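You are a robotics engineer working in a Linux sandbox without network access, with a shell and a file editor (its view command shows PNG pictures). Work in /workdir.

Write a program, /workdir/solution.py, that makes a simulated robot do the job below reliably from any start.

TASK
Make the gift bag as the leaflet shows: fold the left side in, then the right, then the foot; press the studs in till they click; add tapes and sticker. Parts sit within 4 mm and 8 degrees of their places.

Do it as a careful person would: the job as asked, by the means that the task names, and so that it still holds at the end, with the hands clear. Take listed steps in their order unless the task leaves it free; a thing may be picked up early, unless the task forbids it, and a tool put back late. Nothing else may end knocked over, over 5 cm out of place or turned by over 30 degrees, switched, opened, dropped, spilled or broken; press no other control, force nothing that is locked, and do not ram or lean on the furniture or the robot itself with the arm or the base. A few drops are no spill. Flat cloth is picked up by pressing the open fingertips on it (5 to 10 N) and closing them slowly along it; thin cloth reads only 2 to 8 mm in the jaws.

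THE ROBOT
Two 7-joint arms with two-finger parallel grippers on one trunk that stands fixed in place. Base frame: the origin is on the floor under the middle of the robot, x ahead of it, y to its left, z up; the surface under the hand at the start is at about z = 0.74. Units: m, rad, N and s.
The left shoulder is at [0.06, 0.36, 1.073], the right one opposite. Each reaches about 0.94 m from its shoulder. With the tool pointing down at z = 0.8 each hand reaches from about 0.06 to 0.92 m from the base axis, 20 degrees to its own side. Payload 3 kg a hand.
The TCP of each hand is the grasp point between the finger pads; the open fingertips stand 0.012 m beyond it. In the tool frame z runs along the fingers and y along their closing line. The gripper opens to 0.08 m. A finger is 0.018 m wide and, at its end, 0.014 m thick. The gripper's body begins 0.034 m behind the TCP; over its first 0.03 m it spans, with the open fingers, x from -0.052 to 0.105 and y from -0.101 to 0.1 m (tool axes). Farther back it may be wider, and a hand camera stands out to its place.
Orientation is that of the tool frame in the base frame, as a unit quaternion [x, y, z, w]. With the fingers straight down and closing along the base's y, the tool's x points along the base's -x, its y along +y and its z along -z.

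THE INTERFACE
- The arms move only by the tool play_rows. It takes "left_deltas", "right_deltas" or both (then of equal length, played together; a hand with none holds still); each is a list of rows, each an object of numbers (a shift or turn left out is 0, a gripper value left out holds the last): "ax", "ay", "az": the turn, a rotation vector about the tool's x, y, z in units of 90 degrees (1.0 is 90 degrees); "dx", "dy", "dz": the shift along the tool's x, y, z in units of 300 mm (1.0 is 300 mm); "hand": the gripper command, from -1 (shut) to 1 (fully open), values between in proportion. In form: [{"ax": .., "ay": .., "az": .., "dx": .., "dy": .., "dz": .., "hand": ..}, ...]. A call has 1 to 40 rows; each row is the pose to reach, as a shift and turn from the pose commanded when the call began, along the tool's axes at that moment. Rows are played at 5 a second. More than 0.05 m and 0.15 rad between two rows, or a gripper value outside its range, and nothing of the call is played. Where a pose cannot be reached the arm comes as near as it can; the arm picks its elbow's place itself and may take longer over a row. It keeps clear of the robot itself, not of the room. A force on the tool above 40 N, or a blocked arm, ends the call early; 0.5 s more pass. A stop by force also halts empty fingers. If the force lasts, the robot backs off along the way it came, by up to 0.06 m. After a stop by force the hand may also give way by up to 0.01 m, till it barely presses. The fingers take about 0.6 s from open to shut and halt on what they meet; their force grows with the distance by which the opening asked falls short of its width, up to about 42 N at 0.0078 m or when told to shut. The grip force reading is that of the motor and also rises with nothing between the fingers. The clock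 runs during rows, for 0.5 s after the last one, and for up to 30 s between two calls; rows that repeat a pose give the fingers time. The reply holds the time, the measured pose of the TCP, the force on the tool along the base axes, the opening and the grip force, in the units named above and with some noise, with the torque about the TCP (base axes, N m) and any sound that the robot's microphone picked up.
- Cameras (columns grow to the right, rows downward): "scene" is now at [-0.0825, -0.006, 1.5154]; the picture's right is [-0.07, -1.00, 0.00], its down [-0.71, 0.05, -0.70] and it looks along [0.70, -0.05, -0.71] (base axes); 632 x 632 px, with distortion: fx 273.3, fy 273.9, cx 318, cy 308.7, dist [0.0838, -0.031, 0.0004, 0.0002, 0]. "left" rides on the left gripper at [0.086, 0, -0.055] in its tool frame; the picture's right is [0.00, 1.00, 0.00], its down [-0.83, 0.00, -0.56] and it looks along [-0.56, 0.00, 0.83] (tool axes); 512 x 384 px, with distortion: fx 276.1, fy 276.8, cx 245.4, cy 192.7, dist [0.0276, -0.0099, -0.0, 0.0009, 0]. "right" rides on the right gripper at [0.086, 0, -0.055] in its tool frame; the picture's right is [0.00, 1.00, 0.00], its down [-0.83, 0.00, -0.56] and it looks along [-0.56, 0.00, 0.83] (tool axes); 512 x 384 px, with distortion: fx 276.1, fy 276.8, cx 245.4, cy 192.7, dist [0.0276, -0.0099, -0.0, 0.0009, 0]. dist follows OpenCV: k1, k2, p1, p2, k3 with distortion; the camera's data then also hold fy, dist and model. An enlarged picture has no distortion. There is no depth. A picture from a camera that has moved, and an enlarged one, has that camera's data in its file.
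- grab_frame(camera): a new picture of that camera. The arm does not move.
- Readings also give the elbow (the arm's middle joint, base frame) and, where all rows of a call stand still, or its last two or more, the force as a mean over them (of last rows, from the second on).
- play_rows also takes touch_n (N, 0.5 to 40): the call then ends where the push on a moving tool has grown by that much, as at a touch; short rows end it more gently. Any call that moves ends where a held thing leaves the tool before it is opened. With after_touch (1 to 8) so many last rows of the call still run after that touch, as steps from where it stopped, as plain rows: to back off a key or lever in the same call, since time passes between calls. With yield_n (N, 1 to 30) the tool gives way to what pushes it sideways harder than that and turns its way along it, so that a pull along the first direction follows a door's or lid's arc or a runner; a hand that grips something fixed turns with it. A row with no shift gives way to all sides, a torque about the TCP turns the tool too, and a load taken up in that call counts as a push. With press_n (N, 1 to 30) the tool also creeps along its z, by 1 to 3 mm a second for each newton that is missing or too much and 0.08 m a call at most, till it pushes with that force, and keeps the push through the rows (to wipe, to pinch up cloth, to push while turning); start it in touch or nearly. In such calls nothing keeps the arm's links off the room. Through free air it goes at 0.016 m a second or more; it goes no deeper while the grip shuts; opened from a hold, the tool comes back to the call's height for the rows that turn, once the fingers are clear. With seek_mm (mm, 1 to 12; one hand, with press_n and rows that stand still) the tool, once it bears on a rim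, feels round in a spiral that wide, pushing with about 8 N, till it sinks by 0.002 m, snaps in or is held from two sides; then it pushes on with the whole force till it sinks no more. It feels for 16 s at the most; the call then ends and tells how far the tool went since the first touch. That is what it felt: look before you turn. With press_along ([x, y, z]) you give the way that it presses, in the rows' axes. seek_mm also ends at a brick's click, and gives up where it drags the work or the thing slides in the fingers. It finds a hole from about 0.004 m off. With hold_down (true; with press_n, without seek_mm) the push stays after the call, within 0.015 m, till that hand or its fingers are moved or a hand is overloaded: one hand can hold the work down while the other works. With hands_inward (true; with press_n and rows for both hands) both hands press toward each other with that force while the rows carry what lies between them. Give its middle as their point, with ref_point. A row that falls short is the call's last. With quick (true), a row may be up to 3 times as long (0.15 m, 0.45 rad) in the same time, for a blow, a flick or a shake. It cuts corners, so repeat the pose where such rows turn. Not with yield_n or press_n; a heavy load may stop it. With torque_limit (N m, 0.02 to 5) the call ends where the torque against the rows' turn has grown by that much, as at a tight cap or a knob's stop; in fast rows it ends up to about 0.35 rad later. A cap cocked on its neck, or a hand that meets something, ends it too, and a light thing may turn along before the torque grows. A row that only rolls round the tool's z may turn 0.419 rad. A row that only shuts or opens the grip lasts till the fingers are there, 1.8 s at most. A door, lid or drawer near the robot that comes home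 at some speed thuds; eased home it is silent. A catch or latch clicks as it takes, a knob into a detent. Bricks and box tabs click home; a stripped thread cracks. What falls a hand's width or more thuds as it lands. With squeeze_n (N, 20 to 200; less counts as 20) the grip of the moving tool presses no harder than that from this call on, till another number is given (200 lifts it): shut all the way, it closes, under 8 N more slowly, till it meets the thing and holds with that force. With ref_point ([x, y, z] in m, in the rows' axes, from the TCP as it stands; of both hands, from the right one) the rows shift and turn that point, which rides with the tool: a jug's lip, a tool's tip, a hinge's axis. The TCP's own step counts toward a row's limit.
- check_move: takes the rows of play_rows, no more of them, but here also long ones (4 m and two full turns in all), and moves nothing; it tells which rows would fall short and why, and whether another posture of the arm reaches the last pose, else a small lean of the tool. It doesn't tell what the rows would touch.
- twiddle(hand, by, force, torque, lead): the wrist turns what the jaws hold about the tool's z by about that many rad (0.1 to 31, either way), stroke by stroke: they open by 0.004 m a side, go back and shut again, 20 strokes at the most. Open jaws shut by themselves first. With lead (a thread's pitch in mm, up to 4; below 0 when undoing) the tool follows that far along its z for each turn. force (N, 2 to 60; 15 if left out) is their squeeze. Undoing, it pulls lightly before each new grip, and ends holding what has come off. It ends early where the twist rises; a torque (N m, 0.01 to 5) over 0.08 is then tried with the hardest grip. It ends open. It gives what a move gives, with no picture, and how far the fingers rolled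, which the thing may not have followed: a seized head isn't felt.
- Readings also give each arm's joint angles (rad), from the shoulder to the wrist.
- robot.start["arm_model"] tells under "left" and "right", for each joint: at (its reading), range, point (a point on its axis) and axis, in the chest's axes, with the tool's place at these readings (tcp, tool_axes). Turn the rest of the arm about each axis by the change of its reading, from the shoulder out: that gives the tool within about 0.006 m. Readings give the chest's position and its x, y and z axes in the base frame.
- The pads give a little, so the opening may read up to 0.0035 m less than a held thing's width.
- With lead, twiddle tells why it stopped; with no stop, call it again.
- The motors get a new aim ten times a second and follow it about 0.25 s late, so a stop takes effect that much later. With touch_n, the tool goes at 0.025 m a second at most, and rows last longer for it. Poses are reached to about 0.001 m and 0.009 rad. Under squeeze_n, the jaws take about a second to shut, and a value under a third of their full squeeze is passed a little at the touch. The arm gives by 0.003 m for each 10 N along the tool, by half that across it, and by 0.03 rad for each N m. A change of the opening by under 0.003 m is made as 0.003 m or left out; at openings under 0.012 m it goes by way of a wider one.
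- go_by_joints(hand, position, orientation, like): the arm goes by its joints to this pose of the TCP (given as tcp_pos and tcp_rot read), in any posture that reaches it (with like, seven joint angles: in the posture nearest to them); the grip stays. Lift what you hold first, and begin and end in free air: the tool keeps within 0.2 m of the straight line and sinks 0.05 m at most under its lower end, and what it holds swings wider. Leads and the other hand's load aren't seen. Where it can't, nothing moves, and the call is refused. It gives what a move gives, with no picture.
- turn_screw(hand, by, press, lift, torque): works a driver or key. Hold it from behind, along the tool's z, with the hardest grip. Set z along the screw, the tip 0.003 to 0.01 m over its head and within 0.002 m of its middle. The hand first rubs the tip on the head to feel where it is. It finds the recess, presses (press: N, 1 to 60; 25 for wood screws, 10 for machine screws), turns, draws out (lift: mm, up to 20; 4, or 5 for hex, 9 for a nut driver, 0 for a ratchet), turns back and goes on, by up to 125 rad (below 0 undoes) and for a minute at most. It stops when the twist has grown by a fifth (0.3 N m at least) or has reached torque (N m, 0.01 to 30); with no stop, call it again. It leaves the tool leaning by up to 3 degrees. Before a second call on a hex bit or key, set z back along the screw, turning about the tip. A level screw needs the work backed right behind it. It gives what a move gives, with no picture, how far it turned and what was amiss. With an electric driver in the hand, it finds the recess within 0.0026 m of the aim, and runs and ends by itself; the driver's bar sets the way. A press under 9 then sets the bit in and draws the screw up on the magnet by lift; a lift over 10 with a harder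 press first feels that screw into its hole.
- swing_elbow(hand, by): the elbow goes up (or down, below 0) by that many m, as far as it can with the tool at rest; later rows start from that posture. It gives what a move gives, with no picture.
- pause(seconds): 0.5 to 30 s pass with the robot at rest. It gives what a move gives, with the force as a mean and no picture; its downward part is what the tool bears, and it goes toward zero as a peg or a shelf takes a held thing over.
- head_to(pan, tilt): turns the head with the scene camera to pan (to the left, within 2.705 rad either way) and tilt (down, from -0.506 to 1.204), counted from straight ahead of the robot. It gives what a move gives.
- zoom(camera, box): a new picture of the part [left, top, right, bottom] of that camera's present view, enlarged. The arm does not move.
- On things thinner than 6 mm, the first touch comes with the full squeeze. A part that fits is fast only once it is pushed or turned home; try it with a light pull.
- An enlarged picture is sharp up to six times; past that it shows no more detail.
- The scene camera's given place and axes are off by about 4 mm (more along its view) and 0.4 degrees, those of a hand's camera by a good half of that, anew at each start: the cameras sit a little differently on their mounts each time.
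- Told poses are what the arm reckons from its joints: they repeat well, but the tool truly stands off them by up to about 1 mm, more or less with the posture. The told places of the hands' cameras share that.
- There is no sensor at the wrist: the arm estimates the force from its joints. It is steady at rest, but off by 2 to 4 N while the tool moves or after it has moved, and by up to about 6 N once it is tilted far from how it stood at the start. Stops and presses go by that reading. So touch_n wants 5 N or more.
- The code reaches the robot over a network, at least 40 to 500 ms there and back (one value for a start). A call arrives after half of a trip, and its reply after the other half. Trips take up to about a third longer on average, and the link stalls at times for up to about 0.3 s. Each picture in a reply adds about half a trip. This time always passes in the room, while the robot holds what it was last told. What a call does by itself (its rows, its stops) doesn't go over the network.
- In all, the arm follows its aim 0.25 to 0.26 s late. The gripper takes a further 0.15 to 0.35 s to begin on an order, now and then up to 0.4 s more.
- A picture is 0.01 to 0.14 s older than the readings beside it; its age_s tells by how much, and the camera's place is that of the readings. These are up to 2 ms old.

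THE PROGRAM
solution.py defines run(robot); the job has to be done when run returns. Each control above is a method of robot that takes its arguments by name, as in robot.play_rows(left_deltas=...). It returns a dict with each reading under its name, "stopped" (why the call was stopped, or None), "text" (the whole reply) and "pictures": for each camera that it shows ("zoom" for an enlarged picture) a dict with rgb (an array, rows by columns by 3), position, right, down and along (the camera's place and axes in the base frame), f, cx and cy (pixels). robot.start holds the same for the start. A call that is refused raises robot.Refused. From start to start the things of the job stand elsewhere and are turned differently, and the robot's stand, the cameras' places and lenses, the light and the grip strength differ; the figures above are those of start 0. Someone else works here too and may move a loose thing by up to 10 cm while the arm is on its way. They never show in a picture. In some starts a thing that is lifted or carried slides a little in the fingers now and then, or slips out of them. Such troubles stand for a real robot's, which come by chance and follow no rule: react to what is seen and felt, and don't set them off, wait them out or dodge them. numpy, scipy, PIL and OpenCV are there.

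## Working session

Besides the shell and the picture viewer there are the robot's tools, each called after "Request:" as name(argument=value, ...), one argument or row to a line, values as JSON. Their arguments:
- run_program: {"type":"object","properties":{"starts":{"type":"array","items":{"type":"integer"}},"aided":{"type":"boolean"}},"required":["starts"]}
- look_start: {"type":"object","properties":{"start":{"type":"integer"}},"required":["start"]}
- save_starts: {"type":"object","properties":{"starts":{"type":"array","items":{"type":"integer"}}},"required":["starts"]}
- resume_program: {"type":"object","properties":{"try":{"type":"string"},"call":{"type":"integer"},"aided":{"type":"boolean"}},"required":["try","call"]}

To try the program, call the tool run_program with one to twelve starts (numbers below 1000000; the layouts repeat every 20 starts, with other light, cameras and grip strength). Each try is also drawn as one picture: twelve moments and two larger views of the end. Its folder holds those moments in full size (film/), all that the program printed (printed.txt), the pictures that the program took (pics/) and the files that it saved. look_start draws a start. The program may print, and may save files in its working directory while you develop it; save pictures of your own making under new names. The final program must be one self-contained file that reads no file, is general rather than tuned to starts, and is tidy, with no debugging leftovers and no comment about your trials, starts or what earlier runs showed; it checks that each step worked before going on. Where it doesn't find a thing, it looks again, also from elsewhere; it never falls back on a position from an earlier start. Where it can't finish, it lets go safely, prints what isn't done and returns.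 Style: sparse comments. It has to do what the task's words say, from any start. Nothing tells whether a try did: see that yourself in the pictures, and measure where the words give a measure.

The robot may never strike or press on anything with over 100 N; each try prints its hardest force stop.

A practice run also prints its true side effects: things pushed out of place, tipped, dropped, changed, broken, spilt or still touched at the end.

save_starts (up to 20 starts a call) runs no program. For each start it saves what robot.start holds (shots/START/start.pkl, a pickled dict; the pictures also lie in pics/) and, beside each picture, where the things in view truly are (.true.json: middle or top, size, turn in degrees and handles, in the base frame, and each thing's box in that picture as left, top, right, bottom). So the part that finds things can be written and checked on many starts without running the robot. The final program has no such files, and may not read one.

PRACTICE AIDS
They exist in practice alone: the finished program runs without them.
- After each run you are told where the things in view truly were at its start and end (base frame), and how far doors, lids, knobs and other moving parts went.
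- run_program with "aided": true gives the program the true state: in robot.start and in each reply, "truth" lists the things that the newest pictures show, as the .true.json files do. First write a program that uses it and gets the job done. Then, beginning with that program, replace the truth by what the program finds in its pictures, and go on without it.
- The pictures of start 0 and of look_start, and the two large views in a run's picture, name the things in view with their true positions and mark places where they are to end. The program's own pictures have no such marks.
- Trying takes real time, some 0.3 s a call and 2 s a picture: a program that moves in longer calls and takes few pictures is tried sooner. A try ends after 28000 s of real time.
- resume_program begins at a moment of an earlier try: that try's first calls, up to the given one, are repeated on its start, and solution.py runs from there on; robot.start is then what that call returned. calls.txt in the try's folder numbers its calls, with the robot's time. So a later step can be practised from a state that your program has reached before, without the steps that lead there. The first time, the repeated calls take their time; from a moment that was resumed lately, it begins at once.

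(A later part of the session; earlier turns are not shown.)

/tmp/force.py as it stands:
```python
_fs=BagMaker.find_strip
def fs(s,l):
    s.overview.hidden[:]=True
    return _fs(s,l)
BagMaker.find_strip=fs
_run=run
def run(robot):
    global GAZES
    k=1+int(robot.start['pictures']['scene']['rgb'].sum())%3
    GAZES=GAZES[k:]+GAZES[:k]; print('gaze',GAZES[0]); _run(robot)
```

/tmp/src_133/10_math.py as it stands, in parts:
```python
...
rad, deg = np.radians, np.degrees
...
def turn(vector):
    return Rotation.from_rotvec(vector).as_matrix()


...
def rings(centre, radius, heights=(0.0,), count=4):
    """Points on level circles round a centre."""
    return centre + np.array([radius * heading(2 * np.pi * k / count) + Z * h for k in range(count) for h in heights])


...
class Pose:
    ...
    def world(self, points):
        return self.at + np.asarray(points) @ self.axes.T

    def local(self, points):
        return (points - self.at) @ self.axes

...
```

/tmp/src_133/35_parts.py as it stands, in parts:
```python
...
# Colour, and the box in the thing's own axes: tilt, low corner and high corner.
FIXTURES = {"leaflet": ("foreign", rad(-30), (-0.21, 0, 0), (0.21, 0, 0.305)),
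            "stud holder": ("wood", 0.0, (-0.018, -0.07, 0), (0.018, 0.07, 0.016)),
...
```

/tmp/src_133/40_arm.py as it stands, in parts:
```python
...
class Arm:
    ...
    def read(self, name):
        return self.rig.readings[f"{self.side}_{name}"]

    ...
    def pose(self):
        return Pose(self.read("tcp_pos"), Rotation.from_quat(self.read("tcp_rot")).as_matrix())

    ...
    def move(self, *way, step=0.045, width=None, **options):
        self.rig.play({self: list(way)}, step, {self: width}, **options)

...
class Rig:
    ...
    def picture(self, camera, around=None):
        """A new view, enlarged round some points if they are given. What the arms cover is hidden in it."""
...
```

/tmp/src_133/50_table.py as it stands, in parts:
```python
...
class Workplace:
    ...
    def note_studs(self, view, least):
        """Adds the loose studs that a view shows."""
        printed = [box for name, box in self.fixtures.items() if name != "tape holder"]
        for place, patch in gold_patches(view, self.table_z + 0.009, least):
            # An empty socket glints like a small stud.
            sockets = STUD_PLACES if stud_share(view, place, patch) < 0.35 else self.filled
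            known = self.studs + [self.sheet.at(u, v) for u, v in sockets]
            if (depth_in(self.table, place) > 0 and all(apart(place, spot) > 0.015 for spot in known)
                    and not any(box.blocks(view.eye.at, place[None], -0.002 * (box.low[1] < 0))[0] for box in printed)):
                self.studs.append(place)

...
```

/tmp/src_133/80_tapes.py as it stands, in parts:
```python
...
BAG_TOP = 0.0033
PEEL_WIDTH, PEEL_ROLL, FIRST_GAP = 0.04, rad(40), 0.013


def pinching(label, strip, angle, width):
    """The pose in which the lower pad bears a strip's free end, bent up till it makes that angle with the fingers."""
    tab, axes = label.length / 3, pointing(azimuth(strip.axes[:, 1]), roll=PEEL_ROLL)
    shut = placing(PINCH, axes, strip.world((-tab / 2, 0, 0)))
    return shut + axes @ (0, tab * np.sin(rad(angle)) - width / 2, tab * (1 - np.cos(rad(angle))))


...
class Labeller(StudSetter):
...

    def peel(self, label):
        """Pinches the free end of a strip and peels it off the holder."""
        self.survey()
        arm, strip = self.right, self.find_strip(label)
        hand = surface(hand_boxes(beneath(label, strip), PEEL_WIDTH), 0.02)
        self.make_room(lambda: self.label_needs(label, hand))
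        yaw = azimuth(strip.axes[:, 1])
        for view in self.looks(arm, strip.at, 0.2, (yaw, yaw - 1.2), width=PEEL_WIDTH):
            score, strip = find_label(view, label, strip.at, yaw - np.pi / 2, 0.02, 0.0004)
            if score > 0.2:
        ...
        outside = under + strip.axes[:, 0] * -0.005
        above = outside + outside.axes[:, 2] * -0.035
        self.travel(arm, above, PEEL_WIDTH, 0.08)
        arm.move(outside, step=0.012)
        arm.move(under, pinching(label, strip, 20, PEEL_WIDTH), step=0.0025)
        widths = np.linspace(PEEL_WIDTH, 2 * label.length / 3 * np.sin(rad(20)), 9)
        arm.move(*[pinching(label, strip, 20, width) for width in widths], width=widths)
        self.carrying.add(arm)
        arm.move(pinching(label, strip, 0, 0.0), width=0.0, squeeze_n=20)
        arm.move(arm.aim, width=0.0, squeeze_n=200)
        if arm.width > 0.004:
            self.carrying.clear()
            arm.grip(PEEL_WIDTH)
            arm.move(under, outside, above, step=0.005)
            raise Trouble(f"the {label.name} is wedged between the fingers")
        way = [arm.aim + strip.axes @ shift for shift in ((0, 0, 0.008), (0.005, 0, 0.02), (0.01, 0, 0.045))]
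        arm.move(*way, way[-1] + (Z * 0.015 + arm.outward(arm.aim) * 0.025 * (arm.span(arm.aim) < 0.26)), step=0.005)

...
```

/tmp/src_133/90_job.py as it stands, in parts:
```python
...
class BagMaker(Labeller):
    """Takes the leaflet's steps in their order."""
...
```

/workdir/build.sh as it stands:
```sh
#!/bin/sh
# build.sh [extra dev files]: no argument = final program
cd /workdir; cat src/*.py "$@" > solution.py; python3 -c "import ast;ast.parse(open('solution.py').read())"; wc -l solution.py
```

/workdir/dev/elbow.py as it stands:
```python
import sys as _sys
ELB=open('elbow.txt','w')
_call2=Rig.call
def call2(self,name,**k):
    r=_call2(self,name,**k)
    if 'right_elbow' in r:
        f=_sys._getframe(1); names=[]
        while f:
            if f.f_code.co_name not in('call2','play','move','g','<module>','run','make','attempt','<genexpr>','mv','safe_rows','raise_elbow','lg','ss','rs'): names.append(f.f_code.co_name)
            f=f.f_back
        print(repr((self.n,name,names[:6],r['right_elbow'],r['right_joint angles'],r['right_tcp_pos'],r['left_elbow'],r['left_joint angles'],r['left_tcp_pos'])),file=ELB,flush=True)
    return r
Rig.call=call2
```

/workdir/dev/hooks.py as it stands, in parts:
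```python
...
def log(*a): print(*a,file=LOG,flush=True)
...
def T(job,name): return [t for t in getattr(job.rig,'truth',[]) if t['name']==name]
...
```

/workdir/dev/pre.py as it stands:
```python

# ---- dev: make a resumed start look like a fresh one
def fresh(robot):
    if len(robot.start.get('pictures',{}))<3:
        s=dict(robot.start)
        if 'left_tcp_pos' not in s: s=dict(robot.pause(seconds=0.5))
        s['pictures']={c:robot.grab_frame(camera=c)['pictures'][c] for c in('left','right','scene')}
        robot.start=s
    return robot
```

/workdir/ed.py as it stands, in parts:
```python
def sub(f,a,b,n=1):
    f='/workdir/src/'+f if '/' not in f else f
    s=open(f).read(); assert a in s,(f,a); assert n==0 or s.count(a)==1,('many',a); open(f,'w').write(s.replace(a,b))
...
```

Request:
resume_program(
  try="134_start209",
  call=289,
  aided=true,
)

```text
start 209: the program ran to its end; ended at 451 s after 10 calls; force stops 0; side effects: seam tape is still touched; picture: runs/138_start209/film.png
truly, at the start (base frame, m): printed sheet middle [0.415, -0.027, 0.74], turned -89.0 degrees; white tape strip middle [0.445, -0.32, 0.785], turned -104.0 degrees; white tape strip middle [0.504, -0.334, 0.785], turned -104.0 degrees; purple sticker middle [0.567, -0.348, 0.786], turned -104.0 degrees; gold press stud middle [0.459, -0.019, 0.748], turned -160.0 degrees; gold press stud middle [0.46, 0.029, 0.748], turned -147.0 degrees; stud holder middle [0.418, 0.29, 0.748], turned -90.0 degrees; printed sheet left flap middle [0.414, 0.096, 0.756], turned to 19.7 degrees (shut 180.0, open 0.0); leaflet middle [0.678, 0.041, 0.873], turned -86.0 degrees; printed sheet right flap middle [0.419, -0.151, 0.756], turned to 19.7 degrees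 (shut 180.0, open 0.0); tape strip holder middle [0.504, -0.355, 0.762], turned -104.0 degrees; printed sheet foot flap middle [0.287, -0.03, 0.751], turned to 32.0 degrees (shut 180.0, open 0.0)
truly, at the end (base frame, m): printed sheet middle [0.414, 0.027, 0.74], turned -90.0 degrees; white tape strip middle [0.444, -0.323, 0.793], turned -104.0 degrees; white tape strip middle [0.504, -0.334, 0.785], turned -104.0 degrees; purple sticker middle [0.567, -0.348, 0.786], turned -104.0 degrees; tape strip holder middle [0.504, -0.355, 0.762], turned -104.0 degrees; printed sheet right flap middle [0.415, -0.007, 0.744], turned to 179.7 degrees (shut 180.0, open 0.0); printed sheet foot flap middle [0.324, 0.028, 0.745], turned to 179.6 degrees (shut 180.0, open 0.0); printed sheet left flap middle [0.416, 0.061, 0.742], turned to 179.6 degrees (shut 180.0, open 0.0); stud holder middle [0.418, 0.29, 0.748], turned -90.0 degrees; leaflet middle [0.678, 0.041, 0.873], turned -86.0 degrees
truly, parts that move: printed sheet left flap turns from 180 (shut) to 0 (open) degrees: 19.7 at the start, 19.7 to 179.6 on the way, 179.6 at the end; printed sheet right flap turns from 180 (shut) to 0 (open) degrees: 19.7 at the start, 19.7 to 179.7 on the way, 179.7 at the end; printed sheet foot flap turns from 180 (shut) to 0 (open) degrees: 32 at the start, 32 to 179.6 on the way, 179.6 at the end
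start 0.0008 0.1 [1.6, -0.1, -0.9] 442.4 []
200 again 0.0008 0.1 [1.5, -0.1, -0.8] 443.9 []
pause 0.0008 0.2 [1.6, -0.1, -0.8] 446.5 []
60 0.0008 0.1 [1.6, 0.1, -0.8] 448.1 []
20 0.0008 0.0 [1.6, 0.0, -0.8] 449.0 []
0.4mm 0.0008 0.0 [1.6, -0.1, -0.7] 449.8 []
0 0.0008 0.0 [1.6, -0.1, -0.9] 450.7 []
[([0.444, -0.323, 0.793], -104.0, 0), ([0.504, -0.334, 0.785], -104.0, 0)]
```

```bash
cd /workdir; cat dev/bench.py; echo ------; cat dev/pf.py; ls runs | sed -n '/^12[7-9]\|^13[01]/p' | tr '\n' ' '; tail -n 30 runs/130*/printed.txt runs/131*/printed.txt | cut -c1-200 | head -70
```

```text
def snap(j,pose,name):
    v=j.rig.picture('right',square(pose.world((-0.012,0,0.006)),0.03))
    cv2.imwrite(name+'.png',cv2.resize(v.rgb[...,::-1].astype(np.uint8),(300,225),interpolation=cv2.INTER_AREA))
    q=min(T(j,'white tape strip')+T(j,'purple sticker'),key=lambda q:apart(np.array(q['centre']),pose.at))
    d=pose.local(np.array(q['centre']))*1e3
    return '%.1f,%.1f/%d'%(d[0],d[2],q['tilt'])
def trial(j,label,tag,off):
    arm,pose=j.right,j.label_on_rack(label); yaw=azimuth(pose.axes[:,1]); o=[]
    view=next(j.looks(arm,pose.at,0.2,(yaw,),width=PEEL_WIDTH))
    score,true=find_label(view,label,pose.at,yaw-np.pi/2,0.03,0.0004)
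    pose=true+true.axes@(off[0]/1e3,0,off[1]/1e3)
    under=j.beneath(label,pose); outside=under+pose.axes[:,0]*-0.005
    j.travel(arm,outside+outside.axes[:,2]*-0.035,PEEL_WIDTH,0.12)
    arm.move(outside,step=0.012); arm.move(under,step=0.0025); o.append(snap(j,true,tag+'0')+' %.0fN'%arm.load)
    arm.move(j.pinching(label,pose,20,PEEL_WIDTH),step=0.0025); o.append(snap(j,true,tag+'1'))
    widths=np.linspace(PEEL_WIDTH,2*label[2]/3*np.sin(rad(20)),9)
    arm.move(*[j.pinching(label,pose,20,w) for w in widths],width=widths); o.append(snap(j,true,tag+'2'))
    arm.move(*[j.pinching(label,pose,20,w) for w in widths[::-1]],width=widths[::-1])
    arm.move(under,outside,outside+pose.axes[:,0]*-0.01,step=0.0025)
    arm.move(arm.aim+outside.axes[:,2]*-0.035); o.append(snap(j,true,tag+'3'))
    log('B',tag,off,' | '.join(o))
def run(robot):
    j=restore(robot); j.survey()
    for k,off in enumerate(((0,0),(1.5,0),(-1.5,0),(0,1.5),(0,-1.5),(2.5,0))):
        for n,label in enumerate(LABELS[1:]):
            try: trial(j,label,'t%d%d_'%(n,k),off)
            except Trouble as t: log('B',t); j.right.lift()
    j.park(j.rig.arms)
------
PF_ROLL,PF_FORCE=-12,6.0
def let_go(self,label):
    arm=self.right
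    joint=arm.aim.world(PINCH); joint[2]=self.sheet.centre[2]+BAG_TOP
    OUT.append(one(self,label,'p5'))
    arm.press(placing(PINCH,pointing(self.sheet.yaw+np.pi/2,roll=rad(PF_ROLL)),joint),PF_FORCE)
    OUT.append(one(self,label,'pin'))
    arm.grip(0.0125)
    OUT.append(one(self,label,'gap %.0fN'%arm.load))
    _mv0(arm,arm.aim,arm.aim+arm.aim.axes[:,1]*0.016,step=0.002,width=np.linspace(0.0165,0.0445,8))
    OUT.append(one(self,label,'open %.0fN'%arm.load))
    _mv0(arm,arm.aim+Z*0.05,step=0.004)
    OUT.append(one(self,label,'up')); log('ST',*OUT); OUT.clear()
BagMaker.let_go=let_go
127_start163 128_start180 128_start183 128_start184 128_start185 128_start190 128_start199 129_start0 130_start199 131_start199 ==> runs/130_start199/printed.txt <==
[ 0.6 -0.4  0.8] [[-0.9 -0.3  0.3]
 [-0.4  0.7 -0.6]
 [-0.  -0.6 -0.8]]

==> runs/131_start199/printed.txt <==
```

```bash
cd /workdir; for t in 130 131; do echo == $t; grep -A45 -m1 "^ST=" runs/${t}_start199/solution.py | grep -v "^ST=" | tail -32 | cut -c1-200; tail -22 runs/${t}_start199/log.txt | cut -c1-200; done
```

```text
== 130
def restore(robot):
    j=BagMaker(fresh(robot)); A=np.array
    j.rig.mounts={k:A(v) for k,v in ST['mounts'].items()}; j.rig.tints={k:A(v) for k,v in ST['tints'].items()}; j.rig.gaze=ST['gaze']; j.rig.n=ST['call']+3
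    j.sheet=Sheet(ST['sheet']); j.table=A(ST['table']); j.table_z=ST['table_z']; j.filled=ST['filled']; j.studs=[A(s) for s in ST['studs']]
    j.fixtures={k:Box(Pose(a,b),A(c),A(d)) for k,(a,b,c,d) in ST['fixtures'].items()}; j.carrying={getattr(j,k) for k in ST['carrying']}
    for a,p in zip(j.rig.arms,ST['aims']): a.aim=Pose(*p)
    j.laid=list(LABELS[:sum('smoothing' in s[0] for s in list(j.steps())[:[s[0] for s in j.steps()].index(ST['step'].replace('taking','laying'))+1])])
    S=list(j.steps()); S=S[[s[0] for s in S].index(ST['step'].replace('taking','laying')):]; j.steps=lambda:S
    return j
def run(robot): print(restore(robot).make())
def run(robot):
    j=restore(robot); a=j.right; a.aim=a.pose
    def S(t):
        j.rig.picture('right',rings(a.pose.world(Z*0.012),0.03))
        q=min(T(j,'white tape strip'),key=lambda q:apart(np.array(q['centre']),a.pose.at))
        log(t,'w %.1f'%(a.width*1e3),np.array(a.read('contact_force')),q['centre'],q['tilt'],q['yaw'])
    S('pre'); print(a.pose.at,a.pose.axes)
    try: a.move(a.aim+a.aim.axes[:,2]*-0.0012,width=0.0)
    except Trouble as e: log(e)
    S('shut')
pre w 14.1 [-0.9 -2.   0. ] [0.592, -0.427, 0.791] 0 -66.0
   ! 337 [] stopped in row 1 (right hand): the force on the tool passed its limit at 40 N (the readings are from after the stop); the commanded pose is now the measured one
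stopped in row 1 (right hand): the force on the tool passed its limit at 40 N (the readings are from after the stop); the commanded pose is now the measured one
shut w 0.0 [-1.1 -0.6  0.4] [0.594, -0.429, 0.793] 1 -65.0
== 131
def restore(robot):
    j=BagMaker(fresh(robot)); A=np.array
    j.rig.mounts={k:A(v) for k,v in ST['mounts'].items()}; j.rig.tints={k:A(v) for k,v in ST['tints'].items()}; j.rig.gaze=ST['gaze']; j.rig.n=ST['call']+3
    j.sheet=Sheet(ST['sheet']); j.table=A(ST['table']); j.table_z=ST['table_z']; j.filled=ST['filled']; j.studs=[A(s) for s in ST['studs']]
    j.fixtures={k:Box(Pose(a,b),A(c),A(d)) for k,(a,b,c,d) in ST['fixtures'].items()}; j.carrying={getattr(j,k) for k in ST['carrying']}
    for a,p in zip(j.rig.arms,ST['aims']): a.aim=Pose(*p)
    j.laid=list(LABELS[:sum('smoothing' in s[0] for s in list(j.steps())[:[s[0] for s in j.steps()].index(ST['step'].replace('taking','laying'))+1])])
    S=list(j.steps()); S=S[[s[0] for s in S].index(ST['step'].replace('taking','laying')):]; j.steps=lambda:S
    return j
def run(robot): print(restore(robot).make())
def run(robot):
    j=restore(robot); a=j.right; a.aim=a.pose
    def S(t):
        j.rig.picture('right',rings(a.pose.world(Z*0.012),0.03))
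        q=min(T(j,'white tape strip'),key=lambda q:apart(np.array(q['centre']),a.pose.at))
        log(t,'w %.1f'%(a.width*1e3),np.array(a.read('contact_force')),q['centre'],q['tilt'],q['yaw'])
    S('pre')
    try: a.move(a.aim+a.aim.axes[:,2]*-0.0012,width=0.0,squeeze_n=20)
    except Trouble as e: log(e)
    S('shut'); a.move(a.aim,width=0.0,squeeze_n=200); S('firm')
pre w 14.1 [-0.9 -2.   0. ] [0.592, -0.427, 0.791] 0 -66.0
shut w 0.2 [-1.3 -1.2  0.4] [0.594, -0.429, 0.793] 3 -65.0
firm w 0.2 [-1.2 -1.3  0.3] [0.594, -0.429, 0.793] 3 -65.0
```

```bash
cd /workdir; cat > /tmp/w.py <<'E'
def run(robot):
    robot=fresh(robot); j=BagMaker(robot); arm=j.right
    def see(tag):
        j.rig.picture('right',rings(arm.pose.world(Z*0.025),0.03))
        t=min(T(j,'white tape strip'),key=lambda t:np.linalg.norm(np.array(t['centre'])-arm.pose.at))
        print(tag,(arm.pose.local(np.array(t['centre']))*1e3).round(1),t['centre'],t['yaw'],t['tilt'],arm.width,arm.read('finger_force'),arm.read('contact_force'))
    see('a'); a=arm.aim
    for k,sq in enumerate((20,20,20,200)):
        arm.move(a+a.axes[:,1]*-0.003,width=0.013); see('open')
        arm.move(a,width=0.0,squeeze_n=sq); see('shut %d'%sq)
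    ax=turn(Z*rad(-104))
    arm.move(*[a+ax@s for s in ((0,0,0.008),(0.005,0,0.02),(0.01,0,0.045),(0.01,0,0.06))],step=0.005); see('up')
E
./build.sh dev/hooks.py dev/pre.py /tmp/w.py
```

```text
1938 solution.py
```

Request:
resume_program(
  try="134_start209",
  call=289,
  aided=true,
)

```text
start 209: the program ran to its end; ended at 460 s after 22 calls; force stops 0; side effects: seam tape is still touched; picture: runs/139_start209/film.png
truly, at the start (base frame, m): printed sheet middle [0.415, -0.027, 0.74], turned -89.0 degrees; white tape strip middle [0.445, -0.32, 0.785], turned -104.0 degrees; white tape strip middle [0.504, -0.334, 0.785], turned -104.0 degrees; purple sticker middle [0.567, -0.348, 0.786], turned -104.0 degrees; gold press stud middle [0.459, -0.019, 0.748], turned -160.0 degrees; gold press stud middle [0.46, 0.029, 0.748], turned -147.0 degrees; stud holder middle [0.418, 0.29, 0.748], turned -90.0 degrees; printed sheet left flap middle [0.414, 0.096, 0.756], turned to 19.7 degrees (shut 180.0, open 0.0); leaflet middle [0.678, 0.041, 0.873], turned -86.0 degrees; printed sheet right flap middle [0.419, -0.151, 0.756], turned to 19.7 degrees (shut 180.0, open 0.0); tape strip holder middle [0.504, -0.355, 0.762], turned -104.0 degrees; printed sheet foot flap middle [0.287, -0.03, 0.751], turned to 32.0 degrees (shut 180.0, open 0.0)
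truly, at the end (base frame, m): printed sheet middle [0.414, 0.027, 0.74], turned -90.0 degrees; white tape strip middle [0.444, -0.324, 0.836], turned -103.0 degrees; white tape strip middle [0.504, -0.334, 0.785], turned -104.0 degrees; purple sticker middle [0.567, -0.348, 0.786], turned -104.0 degrees; tape strip holder middle [0.504, -0.355, 0.762], turned -104.0 degrees; printed sheet right flap middle [0.415, -0.007, 0.744], turned to 179.7 degrees (shut 180.0, open 0.0); printed sheet foot flap middle [0.324, 0.028, 0.745], turned to 179.6 degrees (shut 180.0, open 0.0); printed sheet left flap middle [0.416, 0.061, 0.742], turned to 179.6 degrees (shut 180.0, open 0.0); stud holder middle [0.418, 0.29, 0.748], turned -90.0 degrees; leaflet middle [0.678, 0.041, 0.873], turned -86.0 degrees
truly, parts that move: printed sheet left flap turns from 180 (shut) to 0 (open) degrees: 19.7 at the start, 19.7 to 179.6 on the way, 179.6 at the end; printed sheet right flap turns from 180 (shut) to 0 (open) degrees: 19.7 at the start, 19.7 to 179.7 on the way, 179.7 at the end; printed sheet foot flap turns from 180 (shut) to 0 (open) degrees: 32 at the start, 32 to 179.6 on the way, 179.6 at the end
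a [  0.2 -14.5  19.2] [0.444, -0.323, 0.793] -104.0 0 0.0008 0.1 [1.6, -0.1, -0.9]
open [-1.  -7.9 18.6] [0.446, -0.32, 0.791] -103.0 11 0.0128 0.1 [1.3, 1.0, -1.8]
shut 20 [ -0.7 -14.7  19.5] [0.445, -0.324, 0.793] -103.0 1 0.0 21.1 [2.0, 0.0, -0.8]
open [ -0.5 -10.   18.9] [0.445, -0.322, 0.792] -103.0 4 0.0132 0.0 [-0.4, 0.8, -1.6]
shut 20 [  0.4 -14.9  19.1] [0.444, -0.323, 0.793] -103.0 3 0.0 42.9 [0.6, 0.6, 0.1]
open [  0.1 -11.4  19.4] [0.445, -0.323, 0.792] -103.0 12 0.0128 0.0 [0.4, 1.1, -1.0]
shut 20 [  0.3 -14.8  19.5] [0.444, -0.323, 0.793] -102.0 0 0.0004 2.4 [-0.2, -0.4, -0.7]
open [  0.6 -10.4  19. ] [0.444, -0.322, 0.792] -102.0 0 0.0124 0.0 [0.9, 0.7, -1.5]
shut 200 [  0.2 -15.2  19.2] [0.444, -0.324, 0.793] -103.0 0 0.0 38.5 [0.9, 0.2, 0.0]
up [-0.   2.9 25.9] [0.444, -0.324, 0.836] -103.0 58 0.0 38.8 [2.3, -0.4, -2.6]
```

```bash
cd /workdir; cat > /tmp/e.py <<'E'
from ed import *
sub('35_parts.py','(-0.21, 0, 0), (0.21, 0, 0.305))','(-0.21, 0, 0), (0.21, 0.005, 0.305))')
sub('50_table.py','place[None], -0.002 * (box.low[1] < 0))[0]','place[None], -0.002)[0]')
sub('80_tapes.py','''        arm.move(pinching(label, strip, 0, 0.0), width=0.0, squeeze_n=20)
        arm.move(arm.aim, width=0.0, squeeze_n=200)
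''','''        self.pinch(pinching(label, strip, 0, 0.0))
''')
sub('80_tapes.py','''    def peel(self, label):
''','''    def pinch(self, pose):
        """Flattens a strip's end gently between the pads. Where they halt short of a hold, they shut anew."""
        arm = self.right
        arm.move(pose, width=0.0, squeeze_n=20)
        if arm.read("finger_force") < LEAST_PINCH and arm.width < 0.004:
            arm.move(pose + pose.axes[:, 1] * -0.003, width=FIRST_GAP)
        arm.move(pose, width=0.0, squeeze_n=200)

    def peel(self, label):
''')
sub('80_tapes.py','PEEL_WIDTH, PEEL_ROLL, FIRST_GAP = 0.04, rad(40), 0.013\n','PEEL_WIDTH, PEEL_ROLL, FIRST_GAP = 0.04, rad(40), 0.013\nLEAST_PINCH = 2.0\n')
E
./py.sh /tmp/e.py
cat > dev/pinch.py <<'E'
_pi=BagMaker.pinch
def pi(s,pose):
    out=[]; m=Arm.move
    def mv(a,*w,**k):
        try: m(a,*w,**k)
        finally: out.append('%.1f/%.0fN'%(a.width*1e3,a.read('finger_force')))
    Arm.move=mv
    try: _pi(s,pose)
    finally: Arm.move=m; log('PINCH',*out)
BagMaker.pinch=pi
E
echo "LEAST_PINCH=99" > /tmp/force.py
./build.sh dev/hooks.py dev/stat.py dev/elbow.py dev/pinch.py /tmp/force.py
```

```text
1978 solution.py
```

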